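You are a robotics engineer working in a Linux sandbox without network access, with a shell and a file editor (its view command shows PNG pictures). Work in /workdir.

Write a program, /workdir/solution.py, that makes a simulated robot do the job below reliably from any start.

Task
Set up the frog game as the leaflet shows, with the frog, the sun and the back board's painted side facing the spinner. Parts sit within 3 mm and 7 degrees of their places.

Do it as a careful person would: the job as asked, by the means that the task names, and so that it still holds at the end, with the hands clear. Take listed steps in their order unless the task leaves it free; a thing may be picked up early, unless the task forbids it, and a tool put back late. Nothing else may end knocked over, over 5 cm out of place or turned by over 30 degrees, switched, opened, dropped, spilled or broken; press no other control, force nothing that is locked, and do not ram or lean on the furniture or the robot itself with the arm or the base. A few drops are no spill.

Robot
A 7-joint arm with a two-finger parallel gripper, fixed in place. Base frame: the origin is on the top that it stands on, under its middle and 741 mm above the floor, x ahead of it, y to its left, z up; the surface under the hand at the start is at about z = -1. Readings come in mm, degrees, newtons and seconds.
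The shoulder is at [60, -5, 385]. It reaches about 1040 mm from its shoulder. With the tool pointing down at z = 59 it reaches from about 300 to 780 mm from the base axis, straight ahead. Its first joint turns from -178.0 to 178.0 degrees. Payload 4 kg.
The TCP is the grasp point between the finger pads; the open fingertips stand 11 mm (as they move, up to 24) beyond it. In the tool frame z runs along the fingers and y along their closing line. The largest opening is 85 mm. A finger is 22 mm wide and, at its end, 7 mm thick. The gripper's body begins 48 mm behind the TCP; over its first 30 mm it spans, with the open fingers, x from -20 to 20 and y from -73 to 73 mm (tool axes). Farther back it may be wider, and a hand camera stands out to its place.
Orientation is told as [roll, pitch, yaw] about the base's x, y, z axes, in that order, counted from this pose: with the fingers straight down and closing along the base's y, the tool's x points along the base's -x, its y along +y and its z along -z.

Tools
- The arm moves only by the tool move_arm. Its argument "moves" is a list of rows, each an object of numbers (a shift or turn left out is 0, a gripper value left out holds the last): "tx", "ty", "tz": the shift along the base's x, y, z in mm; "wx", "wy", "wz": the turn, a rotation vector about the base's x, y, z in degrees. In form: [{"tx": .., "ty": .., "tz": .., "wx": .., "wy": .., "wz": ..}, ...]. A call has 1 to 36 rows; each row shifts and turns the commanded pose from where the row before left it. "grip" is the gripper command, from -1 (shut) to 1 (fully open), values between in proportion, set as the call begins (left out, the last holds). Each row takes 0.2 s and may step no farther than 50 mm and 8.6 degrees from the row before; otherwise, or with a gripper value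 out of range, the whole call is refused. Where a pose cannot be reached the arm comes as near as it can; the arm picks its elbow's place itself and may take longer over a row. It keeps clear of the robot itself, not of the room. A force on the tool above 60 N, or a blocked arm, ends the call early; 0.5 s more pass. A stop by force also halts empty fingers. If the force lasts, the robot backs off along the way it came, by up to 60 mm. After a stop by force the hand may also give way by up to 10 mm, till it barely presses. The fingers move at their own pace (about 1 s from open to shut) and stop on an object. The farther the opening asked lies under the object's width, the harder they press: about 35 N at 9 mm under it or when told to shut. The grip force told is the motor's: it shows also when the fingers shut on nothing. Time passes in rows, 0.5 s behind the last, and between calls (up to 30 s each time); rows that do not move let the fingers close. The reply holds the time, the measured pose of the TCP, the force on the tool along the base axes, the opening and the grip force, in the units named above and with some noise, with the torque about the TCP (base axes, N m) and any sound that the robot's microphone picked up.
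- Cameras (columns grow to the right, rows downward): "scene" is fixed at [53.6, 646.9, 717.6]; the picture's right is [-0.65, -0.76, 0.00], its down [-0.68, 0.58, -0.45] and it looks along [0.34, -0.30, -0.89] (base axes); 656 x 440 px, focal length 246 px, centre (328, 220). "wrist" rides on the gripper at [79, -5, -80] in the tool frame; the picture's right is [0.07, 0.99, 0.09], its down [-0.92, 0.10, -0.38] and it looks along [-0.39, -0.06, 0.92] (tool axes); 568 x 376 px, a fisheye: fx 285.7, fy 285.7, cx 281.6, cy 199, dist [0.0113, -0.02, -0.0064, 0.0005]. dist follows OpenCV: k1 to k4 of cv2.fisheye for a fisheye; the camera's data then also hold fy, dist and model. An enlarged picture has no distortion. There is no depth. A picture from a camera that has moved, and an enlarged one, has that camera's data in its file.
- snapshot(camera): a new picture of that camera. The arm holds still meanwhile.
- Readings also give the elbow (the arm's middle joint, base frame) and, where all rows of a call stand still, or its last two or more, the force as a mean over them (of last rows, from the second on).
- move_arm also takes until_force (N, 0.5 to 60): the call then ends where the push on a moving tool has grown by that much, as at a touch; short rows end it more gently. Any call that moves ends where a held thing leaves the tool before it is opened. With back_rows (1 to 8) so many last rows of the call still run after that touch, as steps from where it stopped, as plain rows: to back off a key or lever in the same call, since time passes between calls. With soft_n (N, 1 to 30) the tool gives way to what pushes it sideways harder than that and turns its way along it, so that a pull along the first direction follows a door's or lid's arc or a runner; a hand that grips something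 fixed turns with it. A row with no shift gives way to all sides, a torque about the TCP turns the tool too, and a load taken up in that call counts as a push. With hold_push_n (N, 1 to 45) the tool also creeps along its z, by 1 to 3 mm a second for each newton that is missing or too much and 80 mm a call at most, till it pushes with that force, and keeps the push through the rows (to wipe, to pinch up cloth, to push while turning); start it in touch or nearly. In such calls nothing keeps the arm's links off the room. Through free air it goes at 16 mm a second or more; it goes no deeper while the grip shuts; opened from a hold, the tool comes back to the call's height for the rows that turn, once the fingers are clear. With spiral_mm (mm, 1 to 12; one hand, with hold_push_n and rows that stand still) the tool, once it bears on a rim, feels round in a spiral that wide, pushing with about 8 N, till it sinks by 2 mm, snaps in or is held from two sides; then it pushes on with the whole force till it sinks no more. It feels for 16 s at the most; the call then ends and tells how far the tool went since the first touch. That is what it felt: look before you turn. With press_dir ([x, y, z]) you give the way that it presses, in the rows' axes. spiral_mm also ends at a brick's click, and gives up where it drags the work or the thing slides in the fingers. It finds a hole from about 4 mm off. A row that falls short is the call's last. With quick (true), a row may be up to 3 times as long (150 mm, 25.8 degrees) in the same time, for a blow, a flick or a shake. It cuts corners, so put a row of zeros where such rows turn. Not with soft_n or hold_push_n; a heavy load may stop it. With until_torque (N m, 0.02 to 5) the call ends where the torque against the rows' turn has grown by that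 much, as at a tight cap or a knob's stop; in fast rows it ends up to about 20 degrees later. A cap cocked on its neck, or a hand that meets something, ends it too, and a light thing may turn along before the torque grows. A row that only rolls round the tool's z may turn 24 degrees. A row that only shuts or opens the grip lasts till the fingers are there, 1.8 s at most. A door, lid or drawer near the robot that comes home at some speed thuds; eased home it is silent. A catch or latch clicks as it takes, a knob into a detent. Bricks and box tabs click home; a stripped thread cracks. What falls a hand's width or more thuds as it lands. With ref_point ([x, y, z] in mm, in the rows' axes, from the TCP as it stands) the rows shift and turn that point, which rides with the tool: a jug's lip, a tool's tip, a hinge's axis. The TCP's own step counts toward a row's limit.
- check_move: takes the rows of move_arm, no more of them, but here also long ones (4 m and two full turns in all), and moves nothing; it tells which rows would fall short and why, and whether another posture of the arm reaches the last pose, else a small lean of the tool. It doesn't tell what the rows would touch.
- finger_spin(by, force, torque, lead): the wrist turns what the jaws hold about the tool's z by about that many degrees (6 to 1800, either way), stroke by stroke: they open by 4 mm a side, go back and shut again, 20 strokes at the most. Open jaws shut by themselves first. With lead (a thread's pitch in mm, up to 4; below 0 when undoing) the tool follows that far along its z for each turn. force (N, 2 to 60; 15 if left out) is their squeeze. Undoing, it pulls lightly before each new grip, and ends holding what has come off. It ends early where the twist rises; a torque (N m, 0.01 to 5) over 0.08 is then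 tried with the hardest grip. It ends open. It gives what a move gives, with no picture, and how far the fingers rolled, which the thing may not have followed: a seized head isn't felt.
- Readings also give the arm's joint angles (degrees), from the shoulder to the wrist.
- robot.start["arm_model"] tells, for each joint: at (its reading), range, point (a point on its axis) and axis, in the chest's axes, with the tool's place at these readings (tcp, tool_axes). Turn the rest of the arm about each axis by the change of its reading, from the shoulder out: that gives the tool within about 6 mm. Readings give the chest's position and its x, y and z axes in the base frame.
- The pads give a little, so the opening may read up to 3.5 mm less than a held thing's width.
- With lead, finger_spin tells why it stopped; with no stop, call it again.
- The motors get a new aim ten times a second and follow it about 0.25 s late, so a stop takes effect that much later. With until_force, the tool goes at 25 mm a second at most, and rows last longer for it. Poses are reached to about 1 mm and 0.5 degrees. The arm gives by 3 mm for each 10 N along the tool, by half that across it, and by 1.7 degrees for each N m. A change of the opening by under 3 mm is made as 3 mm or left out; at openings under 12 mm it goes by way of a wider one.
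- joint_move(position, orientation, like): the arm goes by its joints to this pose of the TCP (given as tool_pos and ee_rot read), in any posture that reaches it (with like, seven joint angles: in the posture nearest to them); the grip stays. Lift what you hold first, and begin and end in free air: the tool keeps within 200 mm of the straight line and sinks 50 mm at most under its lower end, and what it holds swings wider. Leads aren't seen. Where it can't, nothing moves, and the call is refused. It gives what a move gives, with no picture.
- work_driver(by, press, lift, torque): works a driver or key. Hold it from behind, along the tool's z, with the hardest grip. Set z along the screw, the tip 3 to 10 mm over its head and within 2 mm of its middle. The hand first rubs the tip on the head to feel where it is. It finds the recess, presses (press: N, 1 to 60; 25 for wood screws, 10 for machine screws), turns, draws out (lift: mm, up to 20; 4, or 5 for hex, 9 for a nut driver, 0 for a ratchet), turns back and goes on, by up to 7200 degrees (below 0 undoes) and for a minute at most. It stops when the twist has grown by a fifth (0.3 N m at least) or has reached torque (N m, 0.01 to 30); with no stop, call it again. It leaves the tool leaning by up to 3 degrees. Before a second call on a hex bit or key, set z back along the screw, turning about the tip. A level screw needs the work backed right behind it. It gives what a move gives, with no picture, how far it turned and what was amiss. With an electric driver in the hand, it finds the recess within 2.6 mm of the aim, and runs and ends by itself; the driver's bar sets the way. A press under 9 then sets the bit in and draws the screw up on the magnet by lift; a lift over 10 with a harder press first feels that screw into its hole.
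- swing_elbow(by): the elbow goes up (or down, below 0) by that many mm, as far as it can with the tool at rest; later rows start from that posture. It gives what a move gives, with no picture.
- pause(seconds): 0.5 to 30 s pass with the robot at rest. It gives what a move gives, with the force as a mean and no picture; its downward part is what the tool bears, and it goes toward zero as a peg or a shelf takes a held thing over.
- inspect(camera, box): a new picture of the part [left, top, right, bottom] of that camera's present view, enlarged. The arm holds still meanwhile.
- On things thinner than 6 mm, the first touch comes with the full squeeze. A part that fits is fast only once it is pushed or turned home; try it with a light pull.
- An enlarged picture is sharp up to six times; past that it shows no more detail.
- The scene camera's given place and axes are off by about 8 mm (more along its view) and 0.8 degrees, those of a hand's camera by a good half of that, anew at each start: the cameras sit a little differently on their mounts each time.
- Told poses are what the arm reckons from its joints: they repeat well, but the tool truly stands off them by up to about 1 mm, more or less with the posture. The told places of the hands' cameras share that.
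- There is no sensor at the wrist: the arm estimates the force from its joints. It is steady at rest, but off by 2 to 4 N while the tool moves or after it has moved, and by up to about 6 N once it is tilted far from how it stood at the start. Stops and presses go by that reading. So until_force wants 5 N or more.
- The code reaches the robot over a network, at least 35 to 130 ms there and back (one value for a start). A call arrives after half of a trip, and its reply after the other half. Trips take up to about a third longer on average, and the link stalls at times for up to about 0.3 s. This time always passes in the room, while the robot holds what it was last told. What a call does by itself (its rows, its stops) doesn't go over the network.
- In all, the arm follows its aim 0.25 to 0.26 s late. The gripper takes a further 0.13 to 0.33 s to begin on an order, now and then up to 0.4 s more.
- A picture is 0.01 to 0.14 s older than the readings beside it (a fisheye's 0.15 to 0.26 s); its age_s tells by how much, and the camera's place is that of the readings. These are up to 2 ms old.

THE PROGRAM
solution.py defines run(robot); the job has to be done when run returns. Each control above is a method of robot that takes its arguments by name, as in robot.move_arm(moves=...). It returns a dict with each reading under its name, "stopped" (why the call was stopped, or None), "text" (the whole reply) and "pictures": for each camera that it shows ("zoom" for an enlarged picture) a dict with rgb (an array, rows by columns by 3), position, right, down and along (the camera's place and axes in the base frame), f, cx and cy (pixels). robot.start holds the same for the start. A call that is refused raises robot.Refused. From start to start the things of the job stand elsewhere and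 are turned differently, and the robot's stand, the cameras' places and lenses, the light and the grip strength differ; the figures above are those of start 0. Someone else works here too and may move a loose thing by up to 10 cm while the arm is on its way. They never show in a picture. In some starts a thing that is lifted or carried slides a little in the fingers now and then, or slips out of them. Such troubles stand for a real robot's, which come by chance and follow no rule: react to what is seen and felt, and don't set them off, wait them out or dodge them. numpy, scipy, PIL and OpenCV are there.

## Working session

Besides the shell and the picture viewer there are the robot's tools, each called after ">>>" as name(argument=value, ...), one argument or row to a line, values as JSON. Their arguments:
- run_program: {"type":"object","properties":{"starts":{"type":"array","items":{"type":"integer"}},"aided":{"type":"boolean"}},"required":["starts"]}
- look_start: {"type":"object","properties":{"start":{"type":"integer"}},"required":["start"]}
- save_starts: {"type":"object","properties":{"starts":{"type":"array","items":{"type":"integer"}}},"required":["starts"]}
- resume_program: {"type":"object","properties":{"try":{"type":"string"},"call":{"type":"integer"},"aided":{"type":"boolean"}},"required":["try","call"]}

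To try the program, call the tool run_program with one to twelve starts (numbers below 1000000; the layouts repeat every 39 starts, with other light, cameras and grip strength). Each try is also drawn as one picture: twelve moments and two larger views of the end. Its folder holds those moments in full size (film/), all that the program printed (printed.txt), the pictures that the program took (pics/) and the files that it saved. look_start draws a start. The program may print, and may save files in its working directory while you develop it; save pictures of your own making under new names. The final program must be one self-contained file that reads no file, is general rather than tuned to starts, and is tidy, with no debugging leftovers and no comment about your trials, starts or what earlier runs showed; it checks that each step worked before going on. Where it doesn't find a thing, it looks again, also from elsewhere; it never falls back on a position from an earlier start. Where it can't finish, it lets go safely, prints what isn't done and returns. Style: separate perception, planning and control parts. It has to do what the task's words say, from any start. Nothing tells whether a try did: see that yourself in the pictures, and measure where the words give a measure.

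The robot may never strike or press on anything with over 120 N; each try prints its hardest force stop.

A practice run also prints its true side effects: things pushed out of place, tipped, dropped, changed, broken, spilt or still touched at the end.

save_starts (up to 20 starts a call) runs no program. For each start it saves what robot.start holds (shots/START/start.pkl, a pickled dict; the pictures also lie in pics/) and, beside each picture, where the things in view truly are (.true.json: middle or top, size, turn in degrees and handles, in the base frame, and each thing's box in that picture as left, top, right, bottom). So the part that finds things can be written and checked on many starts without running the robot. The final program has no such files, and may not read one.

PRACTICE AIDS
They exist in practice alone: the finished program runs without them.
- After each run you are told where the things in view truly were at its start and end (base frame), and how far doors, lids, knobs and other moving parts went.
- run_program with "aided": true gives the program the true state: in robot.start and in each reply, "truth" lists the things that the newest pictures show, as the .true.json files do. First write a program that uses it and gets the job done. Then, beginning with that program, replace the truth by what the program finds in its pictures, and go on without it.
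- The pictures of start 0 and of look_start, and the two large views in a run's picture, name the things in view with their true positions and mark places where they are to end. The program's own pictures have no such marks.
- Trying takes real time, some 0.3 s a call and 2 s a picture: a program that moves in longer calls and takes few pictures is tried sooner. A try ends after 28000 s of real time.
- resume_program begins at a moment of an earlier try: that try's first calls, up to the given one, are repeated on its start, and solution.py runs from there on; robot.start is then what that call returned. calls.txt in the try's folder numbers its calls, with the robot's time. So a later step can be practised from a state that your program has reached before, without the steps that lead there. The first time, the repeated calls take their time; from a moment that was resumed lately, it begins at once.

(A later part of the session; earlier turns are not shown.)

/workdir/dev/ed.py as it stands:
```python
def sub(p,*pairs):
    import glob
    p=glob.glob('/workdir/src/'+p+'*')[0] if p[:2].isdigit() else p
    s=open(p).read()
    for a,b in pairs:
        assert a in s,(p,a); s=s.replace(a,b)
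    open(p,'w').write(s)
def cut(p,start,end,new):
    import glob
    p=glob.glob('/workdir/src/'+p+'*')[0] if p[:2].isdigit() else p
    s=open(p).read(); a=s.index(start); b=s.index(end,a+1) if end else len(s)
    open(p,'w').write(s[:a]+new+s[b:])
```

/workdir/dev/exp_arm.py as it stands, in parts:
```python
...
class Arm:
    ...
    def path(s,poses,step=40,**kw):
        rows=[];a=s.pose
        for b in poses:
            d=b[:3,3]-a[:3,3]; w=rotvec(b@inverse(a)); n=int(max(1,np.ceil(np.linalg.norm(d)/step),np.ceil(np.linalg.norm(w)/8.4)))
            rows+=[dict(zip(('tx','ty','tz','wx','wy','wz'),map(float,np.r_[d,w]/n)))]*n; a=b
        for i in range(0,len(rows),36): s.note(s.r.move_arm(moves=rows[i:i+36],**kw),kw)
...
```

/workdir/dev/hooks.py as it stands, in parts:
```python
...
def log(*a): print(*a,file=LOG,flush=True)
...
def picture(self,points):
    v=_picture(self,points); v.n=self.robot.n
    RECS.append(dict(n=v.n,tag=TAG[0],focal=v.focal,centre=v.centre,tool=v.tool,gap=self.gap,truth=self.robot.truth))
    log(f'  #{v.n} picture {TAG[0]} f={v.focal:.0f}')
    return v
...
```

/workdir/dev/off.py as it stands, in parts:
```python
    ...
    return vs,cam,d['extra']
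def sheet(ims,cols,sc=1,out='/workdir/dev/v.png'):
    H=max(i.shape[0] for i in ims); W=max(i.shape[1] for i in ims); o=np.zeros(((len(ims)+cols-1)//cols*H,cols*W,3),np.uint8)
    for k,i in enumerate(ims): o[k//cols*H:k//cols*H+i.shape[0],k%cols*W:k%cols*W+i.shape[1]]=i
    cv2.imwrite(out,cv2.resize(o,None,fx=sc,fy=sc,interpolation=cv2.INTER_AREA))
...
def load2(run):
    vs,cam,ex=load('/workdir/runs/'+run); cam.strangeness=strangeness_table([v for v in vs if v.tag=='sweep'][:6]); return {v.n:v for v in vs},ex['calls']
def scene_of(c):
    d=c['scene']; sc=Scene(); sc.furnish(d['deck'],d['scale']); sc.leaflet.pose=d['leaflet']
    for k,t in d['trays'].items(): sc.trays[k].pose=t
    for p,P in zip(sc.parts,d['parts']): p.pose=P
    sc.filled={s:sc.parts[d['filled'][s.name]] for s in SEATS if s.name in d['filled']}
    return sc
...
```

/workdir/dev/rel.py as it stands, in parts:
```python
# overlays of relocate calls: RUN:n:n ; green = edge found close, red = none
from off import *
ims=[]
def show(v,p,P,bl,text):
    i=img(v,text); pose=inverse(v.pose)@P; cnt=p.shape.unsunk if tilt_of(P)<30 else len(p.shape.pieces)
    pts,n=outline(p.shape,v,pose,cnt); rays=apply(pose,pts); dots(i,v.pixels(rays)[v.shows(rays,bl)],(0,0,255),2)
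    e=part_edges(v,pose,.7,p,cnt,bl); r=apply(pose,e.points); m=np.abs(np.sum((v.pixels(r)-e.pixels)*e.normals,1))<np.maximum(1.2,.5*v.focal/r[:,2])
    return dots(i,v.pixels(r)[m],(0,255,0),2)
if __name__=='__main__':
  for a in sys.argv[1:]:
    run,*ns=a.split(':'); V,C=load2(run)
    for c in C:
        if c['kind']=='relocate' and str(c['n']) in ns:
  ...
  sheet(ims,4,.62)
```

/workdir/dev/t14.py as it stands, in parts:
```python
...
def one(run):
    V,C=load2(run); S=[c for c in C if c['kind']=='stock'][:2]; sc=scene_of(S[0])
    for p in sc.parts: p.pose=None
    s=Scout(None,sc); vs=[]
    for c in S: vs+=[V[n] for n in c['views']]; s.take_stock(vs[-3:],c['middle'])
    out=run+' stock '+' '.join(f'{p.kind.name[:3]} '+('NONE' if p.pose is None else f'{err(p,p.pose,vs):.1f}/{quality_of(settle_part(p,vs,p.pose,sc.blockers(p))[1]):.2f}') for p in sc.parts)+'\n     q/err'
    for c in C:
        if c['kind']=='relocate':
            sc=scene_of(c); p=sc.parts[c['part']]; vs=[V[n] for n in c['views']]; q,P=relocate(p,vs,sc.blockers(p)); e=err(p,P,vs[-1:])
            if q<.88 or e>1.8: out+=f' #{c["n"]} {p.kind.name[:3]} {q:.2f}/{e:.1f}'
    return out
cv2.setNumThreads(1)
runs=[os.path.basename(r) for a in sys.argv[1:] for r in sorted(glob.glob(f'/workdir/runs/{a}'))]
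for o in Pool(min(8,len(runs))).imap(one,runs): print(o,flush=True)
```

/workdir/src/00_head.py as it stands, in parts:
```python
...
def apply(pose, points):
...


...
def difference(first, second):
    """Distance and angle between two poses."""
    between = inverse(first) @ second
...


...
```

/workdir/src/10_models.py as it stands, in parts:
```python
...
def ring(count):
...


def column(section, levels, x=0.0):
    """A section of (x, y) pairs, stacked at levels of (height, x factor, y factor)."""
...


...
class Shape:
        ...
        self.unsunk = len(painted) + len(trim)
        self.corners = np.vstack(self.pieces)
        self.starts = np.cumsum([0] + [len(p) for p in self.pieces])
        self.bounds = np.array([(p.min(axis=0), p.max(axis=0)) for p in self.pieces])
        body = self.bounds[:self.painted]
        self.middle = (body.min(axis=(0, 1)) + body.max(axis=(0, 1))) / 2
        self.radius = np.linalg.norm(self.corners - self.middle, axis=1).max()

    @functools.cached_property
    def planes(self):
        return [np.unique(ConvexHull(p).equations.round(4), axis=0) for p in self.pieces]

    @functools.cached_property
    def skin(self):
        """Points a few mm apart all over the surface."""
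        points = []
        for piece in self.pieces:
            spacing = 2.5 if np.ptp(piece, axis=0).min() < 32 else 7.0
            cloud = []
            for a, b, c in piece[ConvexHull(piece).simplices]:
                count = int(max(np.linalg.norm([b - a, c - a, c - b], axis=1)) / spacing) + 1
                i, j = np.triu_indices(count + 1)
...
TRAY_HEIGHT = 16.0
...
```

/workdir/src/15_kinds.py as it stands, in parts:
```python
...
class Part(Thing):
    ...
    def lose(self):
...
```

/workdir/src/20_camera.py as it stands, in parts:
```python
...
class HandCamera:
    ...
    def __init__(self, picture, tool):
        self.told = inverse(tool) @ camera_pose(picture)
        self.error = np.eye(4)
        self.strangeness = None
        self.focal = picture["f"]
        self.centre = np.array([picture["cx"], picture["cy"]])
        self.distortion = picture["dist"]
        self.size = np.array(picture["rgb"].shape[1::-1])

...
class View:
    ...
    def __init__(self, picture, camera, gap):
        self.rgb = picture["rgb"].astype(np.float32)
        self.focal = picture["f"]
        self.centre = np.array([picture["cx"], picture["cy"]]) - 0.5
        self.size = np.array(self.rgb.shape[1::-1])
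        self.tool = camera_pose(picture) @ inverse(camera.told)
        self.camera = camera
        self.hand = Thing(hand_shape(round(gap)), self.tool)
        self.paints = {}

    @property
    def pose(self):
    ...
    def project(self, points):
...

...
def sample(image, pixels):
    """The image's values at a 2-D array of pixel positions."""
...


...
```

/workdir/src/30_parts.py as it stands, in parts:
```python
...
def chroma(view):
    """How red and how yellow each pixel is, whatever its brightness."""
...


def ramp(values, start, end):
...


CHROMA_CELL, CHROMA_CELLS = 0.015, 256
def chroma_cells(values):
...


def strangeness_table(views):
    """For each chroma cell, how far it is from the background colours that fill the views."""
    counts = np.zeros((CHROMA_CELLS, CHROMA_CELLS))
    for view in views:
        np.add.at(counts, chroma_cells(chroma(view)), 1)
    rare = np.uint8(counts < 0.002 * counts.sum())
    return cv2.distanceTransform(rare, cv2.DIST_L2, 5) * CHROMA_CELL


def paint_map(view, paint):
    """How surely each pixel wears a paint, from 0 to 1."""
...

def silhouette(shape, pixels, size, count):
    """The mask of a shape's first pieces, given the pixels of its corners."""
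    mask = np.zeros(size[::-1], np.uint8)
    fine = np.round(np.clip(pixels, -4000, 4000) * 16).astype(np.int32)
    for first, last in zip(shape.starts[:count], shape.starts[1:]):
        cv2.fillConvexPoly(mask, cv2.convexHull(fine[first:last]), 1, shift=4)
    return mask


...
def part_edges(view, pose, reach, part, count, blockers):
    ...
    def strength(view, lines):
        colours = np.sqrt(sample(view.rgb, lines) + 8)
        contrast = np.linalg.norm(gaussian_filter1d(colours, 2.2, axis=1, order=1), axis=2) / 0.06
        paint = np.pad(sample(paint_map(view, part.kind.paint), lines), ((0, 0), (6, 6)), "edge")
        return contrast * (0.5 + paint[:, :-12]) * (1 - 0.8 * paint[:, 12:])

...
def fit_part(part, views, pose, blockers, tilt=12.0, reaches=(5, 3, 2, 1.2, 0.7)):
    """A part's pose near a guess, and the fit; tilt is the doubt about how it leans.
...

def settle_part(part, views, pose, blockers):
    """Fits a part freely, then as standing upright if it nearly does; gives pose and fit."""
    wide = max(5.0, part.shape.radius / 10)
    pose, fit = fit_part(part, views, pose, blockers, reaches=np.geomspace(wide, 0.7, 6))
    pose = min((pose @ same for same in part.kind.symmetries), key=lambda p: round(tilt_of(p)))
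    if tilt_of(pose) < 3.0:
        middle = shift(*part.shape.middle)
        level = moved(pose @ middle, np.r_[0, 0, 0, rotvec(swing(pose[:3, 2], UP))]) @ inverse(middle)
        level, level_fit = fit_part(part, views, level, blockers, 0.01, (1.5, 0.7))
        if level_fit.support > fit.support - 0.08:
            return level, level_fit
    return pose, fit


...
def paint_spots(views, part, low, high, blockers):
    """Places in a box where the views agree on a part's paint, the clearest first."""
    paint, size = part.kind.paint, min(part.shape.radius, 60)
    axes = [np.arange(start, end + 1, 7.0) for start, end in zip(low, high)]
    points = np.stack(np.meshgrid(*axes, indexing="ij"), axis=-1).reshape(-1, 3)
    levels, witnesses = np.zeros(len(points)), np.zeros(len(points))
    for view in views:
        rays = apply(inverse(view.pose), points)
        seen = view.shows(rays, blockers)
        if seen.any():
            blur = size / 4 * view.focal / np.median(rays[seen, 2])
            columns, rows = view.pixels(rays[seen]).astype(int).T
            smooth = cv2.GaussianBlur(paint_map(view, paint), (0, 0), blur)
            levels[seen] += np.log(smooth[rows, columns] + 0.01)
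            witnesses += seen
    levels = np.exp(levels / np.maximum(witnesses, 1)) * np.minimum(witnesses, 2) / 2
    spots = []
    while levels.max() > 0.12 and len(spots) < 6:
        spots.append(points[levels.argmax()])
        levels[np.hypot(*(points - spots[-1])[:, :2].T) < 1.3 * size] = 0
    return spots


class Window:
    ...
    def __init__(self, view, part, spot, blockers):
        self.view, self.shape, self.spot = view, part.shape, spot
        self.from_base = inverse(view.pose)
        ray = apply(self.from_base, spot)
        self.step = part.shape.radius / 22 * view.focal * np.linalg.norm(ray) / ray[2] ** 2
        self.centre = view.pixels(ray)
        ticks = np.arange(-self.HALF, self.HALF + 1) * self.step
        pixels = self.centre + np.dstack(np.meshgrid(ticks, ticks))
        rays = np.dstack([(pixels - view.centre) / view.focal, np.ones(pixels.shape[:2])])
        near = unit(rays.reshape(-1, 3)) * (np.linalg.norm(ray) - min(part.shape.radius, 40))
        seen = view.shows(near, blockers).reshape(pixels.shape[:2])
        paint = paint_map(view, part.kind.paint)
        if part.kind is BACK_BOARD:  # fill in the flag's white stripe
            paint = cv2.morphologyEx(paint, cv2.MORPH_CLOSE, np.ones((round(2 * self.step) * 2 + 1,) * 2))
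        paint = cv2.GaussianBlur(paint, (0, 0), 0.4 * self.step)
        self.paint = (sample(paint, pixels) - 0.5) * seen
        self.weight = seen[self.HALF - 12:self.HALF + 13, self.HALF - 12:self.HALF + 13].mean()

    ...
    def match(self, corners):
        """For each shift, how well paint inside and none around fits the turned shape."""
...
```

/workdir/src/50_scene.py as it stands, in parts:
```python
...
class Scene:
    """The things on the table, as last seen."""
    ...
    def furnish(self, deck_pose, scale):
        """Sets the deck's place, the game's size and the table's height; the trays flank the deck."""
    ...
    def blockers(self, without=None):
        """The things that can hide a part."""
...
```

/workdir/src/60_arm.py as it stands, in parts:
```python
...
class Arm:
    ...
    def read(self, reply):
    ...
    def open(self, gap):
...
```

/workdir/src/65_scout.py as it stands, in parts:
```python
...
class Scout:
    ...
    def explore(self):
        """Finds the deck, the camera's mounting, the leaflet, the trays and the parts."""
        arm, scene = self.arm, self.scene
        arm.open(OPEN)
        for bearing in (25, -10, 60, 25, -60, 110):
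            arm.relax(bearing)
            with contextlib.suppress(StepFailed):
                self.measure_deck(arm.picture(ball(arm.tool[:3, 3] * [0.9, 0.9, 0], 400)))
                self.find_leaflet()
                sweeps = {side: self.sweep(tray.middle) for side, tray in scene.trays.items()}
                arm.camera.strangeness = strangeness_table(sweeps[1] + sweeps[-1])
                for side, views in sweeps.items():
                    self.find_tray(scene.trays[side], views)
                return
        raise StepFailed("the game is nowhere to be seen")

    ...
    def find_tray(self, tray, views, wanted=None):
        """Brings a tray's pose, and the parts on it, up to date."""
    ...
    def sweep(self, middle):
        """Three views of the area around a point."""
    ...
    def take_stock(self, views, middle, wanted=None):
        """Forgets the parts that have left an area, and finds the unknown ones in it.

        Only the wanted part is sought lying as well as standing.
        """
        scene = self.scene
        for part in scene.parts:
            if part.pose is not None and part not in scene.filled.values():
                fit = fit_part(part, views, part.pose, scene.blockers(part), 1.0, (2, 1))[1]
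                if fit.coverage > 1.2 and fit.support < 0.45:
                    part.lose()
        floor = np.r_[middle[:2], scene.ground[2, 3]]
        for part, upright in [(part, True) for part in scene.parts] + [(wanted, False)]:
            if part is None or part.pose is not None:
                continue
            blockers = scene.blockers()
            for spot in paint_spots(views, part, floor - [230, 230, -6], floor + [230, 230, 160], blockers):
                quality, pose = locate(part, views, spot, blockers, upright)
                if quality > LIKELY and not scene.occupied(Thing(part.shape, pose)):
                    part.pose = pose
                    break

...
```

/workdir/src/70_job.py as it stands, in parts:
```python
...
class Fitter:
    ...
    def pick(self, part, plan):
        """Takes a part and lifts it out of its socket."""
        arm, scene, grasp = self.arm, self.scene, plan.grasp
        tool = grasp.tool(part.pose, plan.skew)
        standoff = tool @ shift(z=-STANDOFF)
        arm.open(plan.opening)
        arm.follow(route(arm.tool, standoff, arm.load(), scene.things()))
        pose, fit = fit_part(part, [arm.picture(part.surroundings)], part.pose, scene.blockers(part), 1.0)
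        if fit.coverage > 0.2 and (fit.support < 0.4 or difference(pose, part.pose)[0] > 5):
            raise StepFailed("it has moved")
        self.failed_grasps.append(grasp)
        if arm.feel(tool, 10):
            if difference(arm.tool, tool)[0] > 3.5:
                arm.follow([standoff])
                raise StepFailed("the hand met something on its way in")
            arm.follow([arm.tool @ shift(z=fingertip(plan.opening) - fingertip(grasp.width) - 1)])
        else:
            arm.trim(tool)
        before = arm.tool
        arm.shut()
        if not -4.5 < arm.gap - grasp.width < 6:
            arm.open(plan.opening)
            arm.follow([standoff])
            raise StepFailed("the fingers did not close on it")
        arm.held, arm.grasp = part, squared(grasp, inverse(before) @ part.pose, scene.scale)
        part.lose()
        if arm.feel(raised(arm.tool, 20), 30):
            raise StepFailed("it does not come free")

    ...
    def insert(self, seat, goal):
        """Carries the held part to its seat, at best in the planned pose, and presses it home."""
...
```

```bash
cd /workdir && cat src/50_scene.py && cat > /tmp/e.py <<'E'
import sys; sys.path.insert(0,'/workdir/dev')
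from ed import *
cut('30','def strangeness_table(views):','def silhouette(','''class Palette:
    """The colours of the background, and that of the trays' wood, as sweeps over the trays show them."""

    def __init__(self, sweeps):
        counts, wood = np.zeros((CHROMA_CELLS, CHROMA_CELLS)), []
        for tray, views in sweeps.items():
            points = apply(tray.pose, column(ring(24), [(TRAY_HEIGHT, r, r) for r in range(10, 80, 10)]))
            for view in views:
                colours = chroma(view)
                np.add.at(counts, chroma_cells(colours), 1)
                wood += list(sample(np.dstack(colours), view.project(points)[None])[0])
        rare = np.uint8(counts < 0.002 * counts.sum())
        self.strangeness = cv2.distanceTransform(rare, cv2.DIST_L2, 5) * CHROMA_CELL
        self.wood = np.median(wood, axis=0)

    def paints(self, view):
        """For each paint, how surely each pixel wears it, from 0 to 1."""
        redness, yellowness = chroma(view)
        redder, yellower = redness - self.wood[0], yellowness - self.wood[1]
        strange = self.strangeness[chroma_cells((redness, yellowness))]
        blue = ramp(strange, 0.04, 0.14) * ramp(-redness, 0.0, 0.08) * ramp(-yellowness, 0.04, 0.16)
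        red = ramp(strange, 0.1, 0.25) * ramp(redness - 0.3 * yellowness, 0.35, 0.55)
        gold = (ramp(strange, 0.06, 0.2) * ramp(yellower - redder, 0.05, 0.22)
                * ramp(yellower, 0.08, 0.26) * ramp(redder, -0.34, -0.2))
        brown = (ramp(strange, 0.03, 0.08) * ramp(redness, 0.13, 0.22) * ramp(yellowness, 0.0, 0.1)
                 * (1 - gold) * ramp(redness - 0.3 * yellowness, 0.75, 0.6))
        return dict(blue=blue, red=red, gold=gold, flag=np.maximum(brown, ramp(blue, 0, 0.4)))


''')
sub('30',('paint_map(view, part.kind.paint), lines','view.paints[part.kind.paint], lines'),('paint_map(view, paint), (0, 0)','view.paints[paint], (0, 0)'),('paint = paint_map(view, part.kind.paint)','paint = view.paints[part.kind.paint]'))
sub('20',('self.strangeness = None','self.palette = None'),('''        self.paints = {}

''','''
    @functools.cached_property
    def paints(self):
        return self.camera.palette.paints(self)

'''))
sub('65',('''sweeps = {side: self.sweep(tray.middle) for side, tray in scene.trays.items()}
                arm.camera.strangeness = strangeness_table(sweeps[1] + sweeps[-1])
                for side, views in sweeps.items():
                    self.find_tray(scene.trays[side], views)''','''sweeps = {tray: self.sweep(tray.middle) for tray in scene.trays.values()}
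                arm.camera.palette = Palette(sweeps)
                for tray, views in sweeps.items():
                    self.find_tray(tray, views)'''))
s=open('/workdir/dev/off.py').read()
s=s.replace("""cam.strangeness=strangeness_table([v for v in vs if v.tag=='sweep'][:6]); return""","""sw=[v for v in vs if v.tag=='sweep']
    if ex['calls']: d=ex['calls'][0]['scene']; sc=Scene(); sc.furnish(d['deck'],d['scale']); cam.palette=Palette(dict(zip(sc.trays.values(),(sw[:3],sw[3:6]))))
    return""")+"def paint_map(v,p): return v.paints[p]\n"
open('/workdir/dev/off.py','w').write(s)
E
python3 /tmp/e.py; cd dev; time python3 t14.py 018_start24 018_start14 016_start22 016_start36 017_start6 017_start9 014_start13 014_start4 2>&1 | cut -c1-330
```

```text
< truncated: earlier output is in /tmp/bash_jobs.1000/65c5fd397a0d/stdout >
ble, as last seen."""

    def __init__(self):
        self.scale = 1.0
        self.table = Thing(TABLE, np.eye(4), True)
        self.stand = Thing(STAND, np.eye(4), True)
        self.deck = Thing(deck_shape(1.0), None, True)
        self.leaflet = Thing(leaflet_shape(), None, True)
        self.unseen = Thing(UNSEEN, None, True)
        self.trays = {}
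        self.parts = []
        self.filled = {}

    def furnish(self, deck_pose, scale):
        """Sets the deck's place, the game's size and the table's height; the trays flank the deck."""
        self.scale = scale
        self.deck = Thing(deck_shape(scale), deck_pose, True)
        self.table.pose = self.stand.pose = shift(z=self.ground[2, 3])
        self.trays = {side: Thing(tray_shape(scale, side > 0), self.ground @ shift(side * 260 * scale), True)
                      for side in (1, -1)}
        self.parts = [Part(seat.kind.make(scale), kind=seat.kind) for seat in SEATS]

    @property
    def ground(self):
        """The deck's frame, lowered to the table."""
        return raised(self.deck.pose, -DECK_HEIGHT * self.scale)

    def things(self, without=None):
        listed = [self.table, self.stand, self.deck, self.leaflet, self.unseen,
                  *self.trays.values(), *self.parts]
        return [thing for thing in listed if thing.pose is not None and thing is not without]

    def loose_things(self, without=None):
        return [thing for thing in self.blockers(without) if thing is not self.leaflet]

    def blockers(self, without=None):
        """The things that can hide a part."""
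        return [thing for thing in [self.deck, self.leaflet, *self.parts]
                if thing.pose is not None and thing is not without]

    def occupied(self, thing):
        """Whether a known part is already where a thing seems to be."""
        return any(np.linalg.norm(part.middle - thing.middle) < 8 or clearance(thing.shape, thing.pose, [part]) < -2.5
                   for part in self.parts if part.pose is not None)

    def move_deck(self, pose):
        change = pose @ inverse(self.deck.pose)
        for thing in [self.deck, *self.filled.values()]:
            thing.pose = change @ thing.pose

    def seat_poses(self, seat):
        pose = self.deck.pose @ shift(*np.multiply(seat.place, self.scale))
        return [pose @ same for same in seat.kind.symmetries]

    def free_areas(self):
        """Lists of frames where a part may be put down: in front of the deck, and on the trays."""
        return [[self.ground @ shift(x, -210) for x in (0, -130, 130)],
                [tray.pose @ shift(0, y, TRAY_HEIGHT * self.scale) for tray in self.trays.values() for y in (-60, 10)]]

    def support_of(self, point):
        """The deck, tray or table under a point."""
        for thing in [self.deck, *self.trays.values()]:
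            if np.all(np.abs(apply(inverse(thing.pose), point))[:2] < thing.shape.bounds[0, 1, :2]):
                return thing
        return self.table

    def areas_around(self, point):
        """Middles of the areas to search for a lost part, from under a point outward."""
        areas = [apply(self.ground, [x, y, 30]) for x in range(-400, 401, 200) for y in (-250, -60, 90)]
        areas = [area for area in areas if 170 < np.hypot(*(area - SHOULDER)[:2]) < 950]
        start = np.r_[point[:2], areas[0][2]]
        return [start] + sorted(areas, key=lambda area: np.linalg.norm(area - start))

    def miss(self, pose, seat):
        """How far a part's pose is from a seat, in mm and degrees. The spinner may spin as it likes."""
        distance, angle = min((difference(pose, goal) for goal in self.seat_poses(seat)),
                              key=lambda miss: miss[1])
        if seat.kind is SPINNER:
            angle = 90 - abs(90 - angle_between(pose[:3, 0], self.deck.pose[:3, 0]))
        return distance, angle

    def sits(self, pose, seat):
        return pose is not None and np.all(np.less(self.miss(pose, seat), (2.4, 5.5)))
Still running in the background as job /tmp/bash_jobs.1000/65c5fd397a0d (pid 6476).
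```

```bash
cd /workdir && grep -v '^  #' runs/018_start17/log.txt | sed -n '/> fill back/,$p' | cut -c1-200 | head -16
```

```text
> fill back board #483 t=736.6
> study back board #483 t=736.6
= relocate 0.1s q=0.96 back board c=[308.5  73.3  47.2] yaw=166.9 tilt=0.0 | err [-0.5  0.3 -0.8] yaw -13.0 tilt 0
= front_votes 0.0s -0.46
> choose #492 t=755.4
= choose cost 0.7 g0 back board tilt 0>0 gcost 0.0 open 28 skew 0 pick [296.  12.  82.   3.   7. -26.] put [ 523.   42.  124.    5.   -5. -136.]
> pick #493 t=755.4
! pick failed #497: it has moved
! fill failed #497: it has moved
> review #499 t=769.8
> find_deck #499 t=769.8
= fit_deck 0.0s [-0.3  0.9  0.  -0.  -0.   0.1] sup=0.93 cov=0.49
> sweep #501 t=771.0
= review ['frog', 'left post', 'right post', 'spinner', 'left bridge', 'right bridge']
> fill back board #515 t=789.0
> study back board #515 t=789.0
```

```bash
cd /workdir; cat /tmp/bash_jobs.1000/65c5fd397a0d/rc; tail -22 /tmp/bash_jobs.1000/65c5fd397a0d/stdout | cut -c1-330; cat /tmp/bash_jobs.1000/65c5fd397a0d/stderr; ps aux | grep t14 | head; grep -n 'class Palette' src/*
```

```text
                return thing
        return self.table

    def areas_around(self, point):
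        """Middles of the areas to search for a lost part, from under a point outward."""
        areas = [apply(self.ground, [x, y, 30]) for x in range(-400, 401, 200) for y in (-250, -60, 90)]
        areas = [area for area in areas if 170 < np.hypot(*(area - SHOULDER)[:2]) < 950]
        start = np.r_[point[:2], areas[0][2]]
        return [start] + sorted(areas, key=lambda area: np.linalg.norm(area - start))

    def miss(self, pose, seat):
        """How far a part's pose is from a seat, in mm and degrees. The spinner may spin as it likes."""
        distance, angle = min((difference(pose, goal) for goal in self.seat_poses(seat)),
                              key=lambda miss: miss[1])
        if seat.kind is SPINNER:
            angle = 90 - abs(90 - angle_between(pose[:3, 0], self.deck.pose[:3, 0]))
        return distance, angle

    def sits(self, pose, seat):
        return pose is not None and np.all(np.less(self.miss(pose, seat), (2.4, 5.5)))


agent     6547  0.0  0.0   4320  2668 ?        S    12:58   0:00 grep t14
src/30_parts.py:22:class Palette:cat: /tmp/bash_jobs.1000/65c5fd397a0d/rc: No such file or directory
```

```bash
kill -- -$(cat /tmp/bash_jobs.1000/65c5fd397a0d/pid); cd /workdir/dev; free -m | head -2; sed -i 's/Pool(min(8,len(runs)))/Pool(2,maxtasksperchild=1)/; s/^    return out$/    import resource; return out+f" mem {resource.getrusage(0).ru_maxrss\/\/1024}"/' t14.py; time timeout 500 python3 t14.py 018_start24 018_start14 016_start22 016_start36 017_start6 017_start9 014_start13 014_start4 2>&1 | cut -c1-330
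```

```text
               total        used        free      shared  buff/cache   available
Mem:            3983         568        3491          13          96        3415
018_start24 stock fro 1.0/0.91 pos 0.2/0.84 pos 0.8/0.93 spi 0.8/0.85 bri 1.5/0.94 bri 1.4/0.93 bac 0.3/0.93 sun 0.7/0.91
     q/err mem 443
018_start14 stock fro 0.9/0.88 pos 0.5/0.83 pos 1.1/0.89 spi 0.7/0.85 bri 1.6/0.86 bri 2.0/0.88 bac 0.1/0.96 sun 1.0/0.93
     q/err #121 fro 0.97/2.0 #528 bac 0.81/0.2 #698 sun 0.87/0.5 mem 911
016_start22 stock fro 1.5/0.90 pos 0.4/0.91 pos 0.3/0.96 spi 1.3/0.90 bri 1.4/0.95 bri 0.9/0.94 bac 0.9/0.94 sun 0.6/0.85
     q/err mem 582
016_start36 stock fro 1.8/0.88 pos 1.5/0.96 pos 1.0/0.94 spi 0.9/0.81 bri 1.2/0.93 bri 1.0/0.88 bac 0.8/0.91 sun 0.9/0.92
     q/err #285 bac 0.79/0.6 mem 580
017_start6 stock fro 2.1/0.92 pos 0.9/0.74 pos 1.3/0.74 spi 0.9/0.83 bri 1.1/0.86 bri 1.3/0.92 bac 1.1/0.87 sun 1.1/0.84
     q/err #152 pos 0.66/4.4 #156 pos 0.53/2.3 #160 pos 0.40/76.4 #256 pos 0.05/189.0 #302 pos 0.60/9.4 #306 pos 0.45/9.5 #328 pos 0.97/8.7 #332 pos 0.59/2.7 #336 pos 0.54/86.1 #340 pos 0.39/97.0 #484 spi 0.84/12.4 #783 bac 0.80/1.1 #893 sun 0.84/0.6 mem 1212
017_start9 stock fro 0.4/0.90 pos 0.5/0.86 pos 0.7/0.88 spi 1.0/0.87 bri 1.0/0.91 bri 1.4/0.94 bac 0.7/0.97 sun 0.6/0.94
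     q/err #118 fro 0.86/1.1 #177 fro 0.87/0.9 #524 bac 0.82/0.6 mem 956
014_start13 stock fro 1.3/0.88 pos 3.5/0.82 pos 1.9/0.91 spi 0.6/0.90 bri 1.3/0.97 bri 1.4/0.95 bac 1.1/0.93 sun 0.8/0.94
     q/err #301 bac 0.87/0.9 #305 bac 0.88/0.9 #428 bac 0.64/880.2 #476 bac 0.48/189.3 mem 702
014_start4 stock fro 0.7/0.91 pos 1.2/0.81 pos 0.4/0.87 spi 0.8/0.87 bri 0.5/0.87 bri 0.8/0.92 bac 0.3/0.94 sun 0.8/0.85
     q/err #284 bac 0.79/0.3 mem 580
real	3m4.868s
user	5m54.680s
sys	0m5.255s
```

```bash
cd /workdir/dev && cat > t22.py <<'E'
# pre-grasp check on all recorded picks
from rel import *
for run in [os.path.basename(r) for a in sys.argv[1:] for r in sorted(glob.glob(f'/workdir/runs/{a}'))]:
    V,C=load2(run); o=[]
    for v in V.values():
        if v.tag!='pick': continue
        c=[c for c in C if c['kind']=='choose' and c['n']<v.n]
        if not c: continue
        c=c[-1]; sc=scene_of(c); p=sc.parts[c['part']]
        pose,fit=fit_part(p,[v],p.pose,sc.blockers(p),1.0); d=difference(pose,p.pose)
        f2=fit_part(p,[v],p.pose,sc.blockers(p),1.0,(2,1))[1]
        if fit.support<.7 or d[0]>2.5:
            o.append(f'#{v.n} {p.kind.name[:3]} sup {fit.support:.2f}/{f2.support:.2f} cov {fit.coverage:.2f} d {d[0]:.1f}')
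            if len(o)<2: ims.append(show(v,p,p.pose,sc.blockers(p),f'{run[2:]} {v.n}'))
    print(run,*o[:4],sep=' | ')
sheet(ims[:12],4,.6)
E
python3 t22.py '017*' '018*'
```

```text
017_start1
017_start10 | #387 bac sup 0.76/0.34 cov 0.94 d 7.4
017_start29
017_start5
017_start6
017_start7
017_start9
017_start91
018_start14 | #702 sun sup 0.95/0.93 cov 1.00 d 2.6
018_start15
018_start16 | #441 sun sup 0.99/0.99 cov 1.00 d 2.8
018_start17 | #497 bac sup 0.97/0.81 cov 0.97 d 5.4 | #527 bac sup 0.94/0.84 cov 0.99 d 6.2 | #557 bac sup 0.95/0.84 cov 0.97 d 5.9 | #587 bac sup 0.93/0.86 cov 0.97 d 6.5
018_start18 | #416 bac sup 0.97/0.81 cov 1.00 d 2.9 | #472 bac sup 0.65/0.76 cov 1.00 d 2.4 | #801 bac sup 0.98/0.98 cov 0.92 d 2.7
018_start20 | #428 bac sup 0.96/0.94 cov 0.96 d 3.4 | #534 bac sup 0.90/0.88 cov 0.96 d 3.6
018_start23
018_start24
```

View /workdir/dev/v.png

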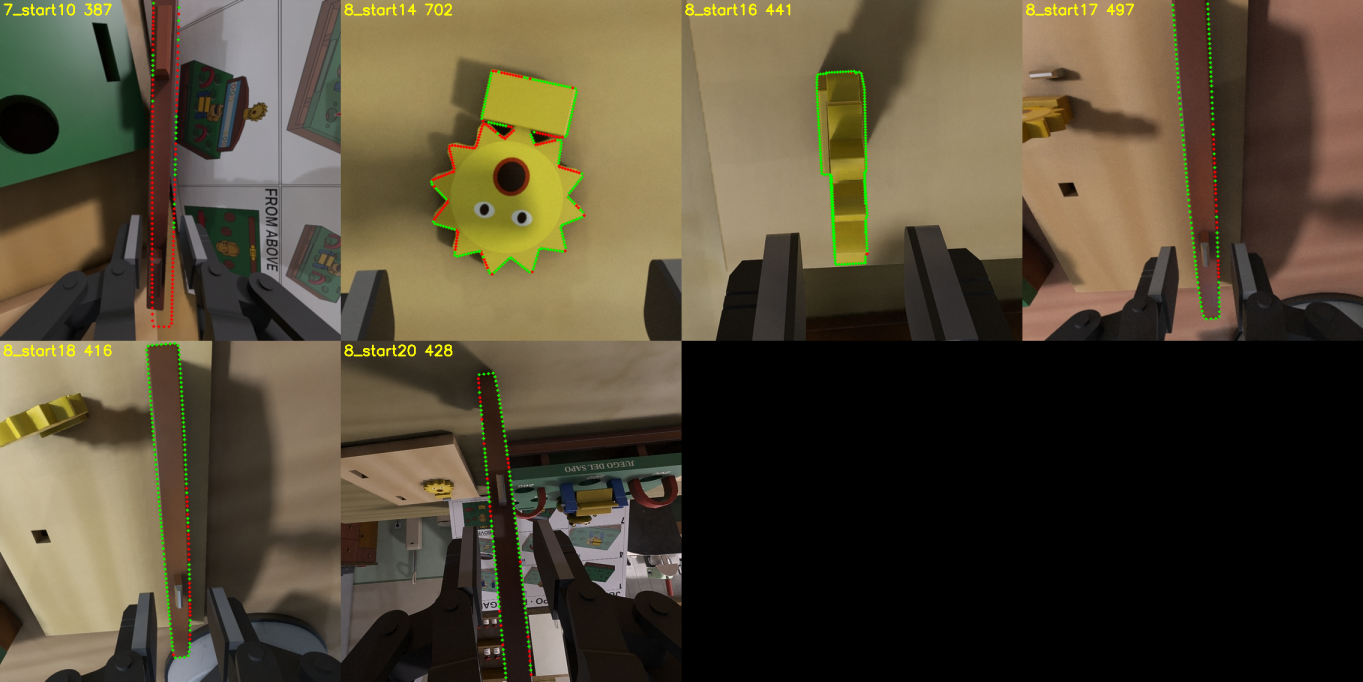

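```bash
cd /workdir/dev && sed -i 's/if fit.support<.7 or d\[0\]>2.5:/if f2.support<.8:/' t22.py && timeout 500 python3 t22.py '014*' '016*' '017*' '018*' 2>&1 | grep '|' ; cat > /tmp/e.py <<'E'
import sys; sys.path.insert(0,'/workdir/dev')
from ed import *
sub('70',('''        pose, fit = fit_part(part, [arm.picture(part.surroundings)], part.pose, scene.blockers(part), 1.0)
        if fit.coverage > 0.2 and (fit.support < 0.4 or difference(pose, part.pose)[0] > 5):
''','''        if has_left(part, [arm.picture(part.surroundings)], scene.blockers(part)):
'''))
sub('65',('''            if part.pose is not None and part not in scene.filled.values():
                fit = fit_part(part, views, part.pose, scene.blockers(part), 1.0, (2, 1))[1]
                if fit.coverage > 1.2 and fit.support < 0.45:
                    part.lose()
''','''            loose = part.pose is not None and part not in scene.filled.values()
            if loose and has_left(part, views, scene.blockers(part)):
                part.lose()
'''))
sub('30',('def settle_part(','''def has_left(part, views, blockers):
    """Whether the views show a part's last place without the part."""
    fit = fit_part(part, views, part.pose, blockers, 1.0, (2, 1))[1]
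    return fit.coverage > 0.35 * len(views) and fit.support < 0.47


def settle_part('''))
E
python3 /tmp/e.py
```

```text
014_start0 | #199 spi sup 0.01/0.01 cov 1.00 d 0.6 | #333 bac sup 0.89/0.76 cov 1.00 d 5.4
016_start130 | #308 bac sup 0.87/0.80 cov 1.00 d 3.7
016_start19 | #367 bri sup 0.00/0.00 cov 1.00 d 0.0
016_start403 | #289 bac sup 0.87/0.80 cov 0.98 d 2.1
017_start10 | #387 bac sup 0.76/0.34 cov 0.94 d 7.4
017_start9 | #151 fro sup 0.82/0.78 cov 1.00 d 1.2
018_start17 | #617 bac sup 0.94/0.80 cov 0.96 d 5.2 | #677 bac sup 0.91/0.80 cov 0.99 d 2.3
018_start18 | #472 bac sup 0.65/0.76 cov 1.00 d 2.4
```

```bash
cd /workdir && ./dev/sum.sh 018 | cut -c1-170 | grep -v REFUSED | head -110
```

```text
== runs/018_start14 s=1.0152 sup=0.993 true 1.0192 END 1028.1 cpu 100.078
   miss [0.7, 0.7, 0.9, 1.0, 0.8, 0.2, 0.3, 0.9]
    frog: DROPS ['frog', 'spinner', 'bridge', 'sun']
    frog: DROP frog 1 14 #90
    frog: insert failed #93: it slipped out of the fingers
    spinner: DROP spinner 4 12 #264
    spinner: insert failed #267: it slipped out of the fingers
    left bridge: DROP bridge 8 12 #386
    left bridge: insert failed #389: it slipped out of the fingers
    sun: DROP sun 7 10 #570
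    sun: insert failed #573: it slipped out of the fingers
    sun: insert failed #660: it does not go into its seat
== runs/018_start15 s=0.9926 sup=0.989 true 0.9961 END 857.3 cpu 89.92944
   miss [1.1, 1.4, 1.3, 0.8, 1.2, 0.7, 1.5, 1.4]
    frog: DROPS ['post', 'back board', 'sun']
    left post: DROP post 2 13 #129
    left post: insert failed #132: it slipped out of the fingers
    back board: DROP back board 4 16 #394
    back board: insert failed #397: it slipped out of the fingers
    back board #459: held [-0.2, -0.3, 3.3, -0.1, 0.6, 0.4] 0.98 err [ 0.1 -0.1 1.2] ya
    sun: DROP sun 2 22 #489
    sun: insert failed #492: it slipped out of the fingers
== runs/018_start16 s=1.0596 sup=0.998 true 1.0615 END 1634.5 cpu 197.023
   miss [0.9, 0.8, 0.8, 1.5, 0.6, 0.4, 0.9]
    frog: DROPS ['post', 'back board', 'sun']
    left post: DROP post 8 15 #117
    left post: insert failed #120: it slipped out of the fingers
    back board: DROP back board 5 17 #347
    back board: insert failed #350: it slipped out of the fingers
    sun: DROP sun 7 21 #445
    sun: insert failed #448: it slipped out of the fingers
    sun: insert failed #539: it does not go into its seat
    sun #573: q=0.34 sun c=[399.7 128.5 -22.5] yaw=-33.6 tilt=75.8 | err [ -8.3 -5.5 -20.5] yaw -153.0 tilt 94
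    sun #624: held [-0.0, -0.0, -0.0, 0.0, 0.0, 0.0] 0.13 err [-3.3 3.6 -2.2] ya
    sun #633: held [-0.0, -0.0, -0.0, 0.0, 0.0, 0.0] 0.14 err [-3. 3.5 -1.8] ya
    sun #642: held [-0.0, -0.0, -0.0, 0.0, 0.0, 0.0] 0.08 err [-2.6 3.7 -1.5] ya
    sun #651: held [-0.0, -0.0, -0.0, 0.0, 0.0, 0.0] 0.11 err [-3.1 2.7 -1.4] ya
    sun: insert failed #651: it does not go into its seat
== runs/018_start17 s=1.0521 sup=0.992 true 1.0576 END 1077.2 cpu 151.752
   miss [0.5, 1.4, 0.4, 0.8, 0.4, 0.7]
    frog: DROPS ['frog', 'back board']
    frog: DROP frog 6 14 #82
    frog: insert failed #85: it slipped out of the fingers
    frog: pick failed #121: the fingers did not close on it
    frog: pick failed #148: the fingers did not close on it
    frog #176: held [0.0, -0.0, -0.0, 0.0, 0.0, 0.0] 0.44 err [-17.7 12. 0.5]
    frog #188: q=0.51 frog c=[133.3 425.7 17.2] yaw=-121.9 tilt=41.8 | err [-1.7 -0.3 -4.8] yaw -124.0 tilt 23
    frog #192: q=0.45 frog c=[133.5 425.9 18.8] yaw=-122.7 tilt=36.4 | err [-1.5 -0.1 -3.2] yaw -124.0 tilt 23
    right post #284: q=0.65 post c=[447. 702.9 69.4] yaw=12.6 tilt=135.0 | err [ 29. -28.1 54.4] yaw 114.0 tilt 90
    right post #288: q=0.56 post c=[412.2 675.6 104.2] yaw=2.2 tilt=159.7 | err [ -5.8 -55.4 89.2] yaw 114.0 tilt 90
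    right post #293: q=0.58 post c=[419.4 726.6 14.7] yaw=144.1 tilt=89.7 | err [ 1.4 -4.4 -0.3] yaw 114.0 tilt 90
    right bridge #468: held [-0.6, 0.1, -2.4, -0.1, 1.5, -0.0] 0.8 err [-1.9 0.6 1.5] ya
    back board: pick failed #497: it has moved
== runs/018_start18 s=0.9933 sup=0.997 true 0.9961 END 1749.5 cpu 376.519
   miss [0.8, 0.3, 0.5, 0.7, 0.5, 0.8, 1.1]
    frog: DROPS ['frog', 'back board']
    frog: DROP frog 7 14 #83
    frog: insert failed #86: it slipped out of the fingers
    frog: pick failed #127: the fingers did not close on it
    frog #153: held [-0.8, -0.1, 1.8, -8.5, 1.7, 4.2] 0.88 err [-0.1 -0.5 1.6] ya
    spinner #289: held [1.2, -0.1, 3.1, 0.0, 1.4, 0.1] 0.95 err [-0.6 -0.7 0.1] ya
    back board #411: q=0.75 back board c=[ 202.3 -164.6 45.1] yaw=120.2 tilt=0.0 | err [0.3 0.4 1.1] yaw -60.0 tilt 0
    back board: DROP back board 5 19 #424
    back board: insert failed #427: it slipped out of the fingers
    back board: insert failed #539: it does not go into its seat
    back board: find_deck failed #628: the deck is no longer to be seen
    back board: insert failed #628: the deck is no longer to be seen
    back board #724: held [-0.7, -0.1, 3.3, 0.0, 1.7, 0.1] 0.94 err [-1. 0.7 2.4] ya
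    back board: insert failed #733: it does not go into its seat
== runs/018_start20 s=0.9947 sup=0.996 true 0.9961 END 1456.8 cpu 154.391
   miss [0.5, 1.0, 0.9, 0.8, 0.6, 0.3, 0.3, 0.8]
    frog: DROPS ['post', 'back board', 'sun']
    left post: DROP post 1 14 #118
    left post: insert failed #121: it slipped out of the fingers
    back board: DROP back board 10 18 #355
    back board: insert failed #358: it slipped out of the fingers
    back board: insert failed #467: it does not go into its seat
    back board: insert failed #575: it does not go into its seat
    sun: pick failed #703: the fingers did not close on it
    sun: DROP sun 6 15 #766
    sun: insert failed #769: it slipped out of the fingers
    sun: insert failed #878: it does not go into its seat
    sun #927: held [0.0, -0.1, 0.2, -0.6, -2.3, 0.7] 0.98 err [ 0.1 -0.1 1.3] ya
== runs/018_start23 s=0.9463 sup=0.997 true 0.95)] END 1589.1 cpu 366.705
   miss [0.6, 0.5, 0.7, 1.0, 0.7, 0.5, 0.5]
    frog: DROPS ['post', 'back board', 'sun']
    left post: DROP post 3 16 #124
    left post: insert failed #127: it slipped out of the fingers
    back board: DROP back board 12 18 #369
    back board: insert failed #372: it slipped out of the fingers
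    back board: insert failed #487: it does not go into its seat
    sun: DROP sun 14 18 #598
    sun: insert failed #601: it slipped out of the fingers
    sun #643: q=0.68 sun c=[543.3 -44.7 17.5] yaw=171.5 tilt=81.3 | err [ 0.3 -0.7 -0.5] yaw 175.0 tilt 79
    sun #659: q=0.62 sun c=[536.9 -44. 3.5] yaw=138.4 tilt=93.8 | err [-1.1 -0. -0.5] yaw 139.0 tilt 94
    sun #700: q=0.73 sun c=[537. -43.6 3.6] yaw=138.7 tilt=92.6 | err [-1. 0.4 -0.4] yaw 139.0 tilt 94
    sun #872: q=0.00 sun c=[ 164.5 -310.9 175. ] yaw=-70.5 tilt=121.0 | err [-373.5 -266.9 171. ] yaw 139.0 tilt 94
    sun #906: q=0.64 sun c=[548.1 -16.9 40.8] yaw=50.3 tilt=120.1 | err [10.1 27.1 36.8] yaw 139.0 tilt 94
== runs/018_start24 s=0.9811 sup=0.997 true 0.9846 END 672.9 cpu 261.4221
   miss []
    frog: fill failed #282: the frog is nowhere to be seen
```

```bash
cd /workdir && cat > dev/seg.py <<'E'
# log segment: RUN from to [-a]  (without -a only steps/results)
import sys,re
run,a,b=sys.argv[1],int(sys.argv[2]),int(sys.argv[3]); n=0
for l in open(f'/workdir/runs/{run}/log.txt'):
    m=re.match(r'  #(\d+)',l)
    if m: n=int(m[1])
    if a<=n<=b and (not m and not l.startswith('> ') and '= fit_deck' not in l or '-a' in sys.argv and m and 'picture' not in l): print(re.sub(r' +',' ',l.rstrip()).replace(', ',',')[:int(sys.argv[5]) if len(sys.argv)>5 else 215])
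E
python3 dev/seg.py 018_start14 595 640; echo; python3 dev/seg.py 018_start14 622 634 -a; echo; python3 dev/seg.py 018_start23 436 462 -a
```

```text
= locate 0.7s sun [487. 158. 88.] up=True q=0.38
= locate 0.5s sun [424. 207. 88.] up=True q=0.31
= locate 0.6s sun [ 410. -143. 11.] up=True q=0.43
= locate 0.5s sun [424. -94. 60.] up=True q=0.39
= locate 0.1s sun [690. 109. 123.] up=True q=0.00
= locate 0.6s sun [522. 193. 53.] up=True q=0.42
= locate 3.5s sun [487. 158. 88.] up=False q=0.25
= locate 3.3s sun [424. 207. 88.] up=False q=0.37
= locate 2.5s sun [ 410. -143. 11.] up=False q=0.88
= take_stock []
= locate 0.5s sun [ 416. -134. 19.] up=True q=0.33
= relocate 0.6s q=0.90 sun c=[ 416.7 -133.2 19.9] yaw=126.3 tilt=93.4 | err [ 0.7 0.8 -0.1] yaw -54.0 tilt 94
= front_votes 0.0s -3.36
= choose cost 13.4 g3 sun tilt 93>0 gcost 3.5 open 64 skew 0 pick [482. 1. 39. -25. 22. 51.] put [416. 50. 181. -61. -0. -72.]
 trim [ 0. -0.2 0.4] -> [ 0. -0.2 0.4] 0
= pick gap 49.3 width 50.8
= hold_seen 0.1s sun [ 0. -0. 0. 0. 0. 0.] sup=1.00 sun c=[418.3 201.1 312.3] yaw=-120.4 tilt=55.6 | err [0.3 0.1 1.3] yaw -121.0 tilt 56

 #622 858.7 move_ {'moves': 10,'until_force': 10} [430.6,-119.4,38.4] [-1.6,-33.3,-127.8] F [-1.8,1.8,1.0] gap 64.1 0.1 J [-16 65 -27 97 55 64 6]
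 trim [ 0. -0.2 0.4] -> [ 0. -0.2 0.4] 0
 #623 860.7 move_ {'moves': 1,'grip': -1.0} [430.9,-119.3,39.0] [-1.6,-33.3,-127.8] F [-1.7,1.4,0.9] gap 49.3 55.4 J [-16 65 -27 97 55 64 6]
 #624 862.1 move_ {'moves': 4,'until_force': 30} [430.9,-120.1,59.1] [-1.6,-33.3,-127.9] F [-1.0,1.2,-1.7] gap 49.3 54.9 J [-16 63 -27 98 54 66 7]
= pick gap 49.3 width 50.8
 #626 867.8 move_ {'moves': 24} [535.6,149.9,206.2] [28.0,56.6,173.3] F [-3.1,0.7,0.4] gap 49.3 54.8 J [ 43 51 -11 112 84 70 -144]
 #627 868.8 pause {'seconds': 0.5} [535.7,149.8,206.4] [28.1,56.6,173.4] F [-3.4,0.8,0.6] gap 49.3 55.2 J [ 43 51 -11 112 84 70 -144]
 #630 871.8 move_ {'moves': 11} [418.1,195.1,338.8] [-8.0,9.1,160.5] F [1.2,-1.1,-2.0] gap 49.3 55.2 J [ -6 14 -43 109 16 50 -64]
 #631 872.8 pause {'seconds': 0.5} [418.1,194.9,338.5] [-8.4,8.8,160.5] F [0.2,-0.7,-1.3] gap 49.3 54.3 J [ -6 14 -43 109 16 49 -63]
= hold_seen 0.1s sun [ 0. -0. 0. 0. 0. 0.] sup=1.00 sun c=[418.3 201.1 312.3] yaw=-120.4 tilt=55.6 | err [0.3 0.1 1.3] yaw -121.0 tilt 56

 #436 588.7 pause {'seconds': 0.5} [376.1,318.5,148.6] [-1.1,67.6,-90.8] F [1.5,-1.5,-2.8] gap 84.3 0.1 J [-34 87 -56 126 75 -8 31]
 #439 593.0 move_ {'moves': 16} [461.8,442.3,245.4] [-12.0,-1.2,-45.8] F [2.0,-3.0,1.4] gap 84.3 0.2 J [ 31 69 -66 43 54 102 64]
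 #440 594.1 pause {'seconds': 0.5} [462.1,442.2,245.5] [-11.9,-1.2,-45.9] F [2.0,-3.1,1.4] gap 84.3 0.0 J [ 31 69 -66 43 54 102 64]
= relocate 0.1s q=0.94 back board c=[374.3 373.9 102.3] yaw=-79.0 tilt=90.0 | err [ 0.3 0.9 -0.7] yaw 90.0 tilt 90
= front_votes 0.0s 1.51
= choose cost 8.5 g0 back board tilt 90>0 gcost 0.0 open 26 skew 0 pick [650. 35. 113. 22. 31. -35.] put [387. -16. 115. 51. -13. 76.]
 #443 596.6 move_ {'moves': 1,'grip': -0.388235294117647} [462.1,442.2,245.4] [-11.9,-1.2,-45.9] F [2.1,-3.0,1.4] gap 25.5 0.0 J [ 31 69 -66 43 54 102 64]
 #444 601.4 move_ {'moves': 21} [434.0,374.0,151.0] [0.0,-37.7,-179.7] F [0.4,-1.1,1.1] gap 25.5 0.0 J [ 19 78 -53 45 24 97 -52]
 #445 602.4 pause {'seconds': 0.5} [433.7,374.1,150.9] [0.0,-37.7,-179.7] F [0.2,-1.2,0.9] gap 25.5 0.1 J [ 19 78 -53 45 24 97 -52]
 #447 605.1 move_ {'moves': 10,'until_force': 10} [403.0,374.3,112.7] [0.1,-37.7,-179.7] F [1.6,0.5,0.9] gap 25.5 0.0 J [ 18 79 -52 54 24 89 -54]
 #448 606.0 move_ {'moves': 1} [403.0,374.2,112.4] [-0.3,-37.2,-179.8] F [2.2,-0.3,-1.3] gap 25.5 0.1 J [ 17 78 -52 55 24 88 -54]
 #449 606.7 move_ {'moves': 1} [403.4,374.2,112.6] [0.2,-37.4,179.9] F [2.4,-2.6,0.0] gap 25.5 0.1 J [ 18 78 -52 55 24 88 -54]
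 trim [ 0.4 -0.4 0. ] -> [ 0. -0.3 0.1] 2
 #450 607.9 move_ {'moves': 1,'grip': -1.0} [403.7,374.1,113.6] [0.2,-37.4,179.9] F [2.3,-2.5,-0.8] gap 13.2 28.5 J [ 18 78 -52 55 24 88 -54]
 #451 609.2 move_ {'moves': 4,'until_force': 30} [404.4,374.2,133.4] [0.1,-37.3,179.9] F [0.0,-3.6,-0.9] gap 13.2 27.9 J [ 17 77 -52 55 23 90 -55]
= pick gap 13.2 width 13.2
 #453 614.1 move_ {'moves': 21} [553.9,107.3,185.5] [0.3,52.4,-119.6] F [1.9,-2.9,-0.8] gap 13.2 28.7 J [-57 75 -70 117 72 14 15]
 #454 615.2 pause {'seconds': 0.5} [554.0,107.6,185.4] [0.2,52.4,-119.7] F [2.0,-2.9,-0.7] gap 13.2 28.7 J [-57 75 -70 117 72 14 15]
 #457 617.7 move_ {'moves': 9} [473.2,104.2,348.1] [8.5,8.4,-113.5] F [-0.7,-3.0,-3.1] gap 13.2 29.1 J [-41 37 -86 104 46 66 9]
 #458 618.8 pause {'seconds': 0.5} [473.2,104.0,348.4] [8.4,8.4,-113.5] F [0.8,-3.2,-3.6] gap 13.2 29.0 J [-41 37 -86 104 46 66 9]
= hold_seen 0.0s back board [-0. -0. 0. 0. 0. 0.] sup=0.92 back board c=[471.6 90.4 320.8] yaw=-122.7 tilt=44.7 | err [-0.4 -0.6 0.8] yaw -123.0 tilt 45
 #462 621.8 move_ {'moves': 10} [554.6,107.9,185.8] [0.0,52.2,-120.1] F [0.5,-3.5,-3.0] gap 13.2 28.2 J [-57 75 -70 117 73 14 14]
```

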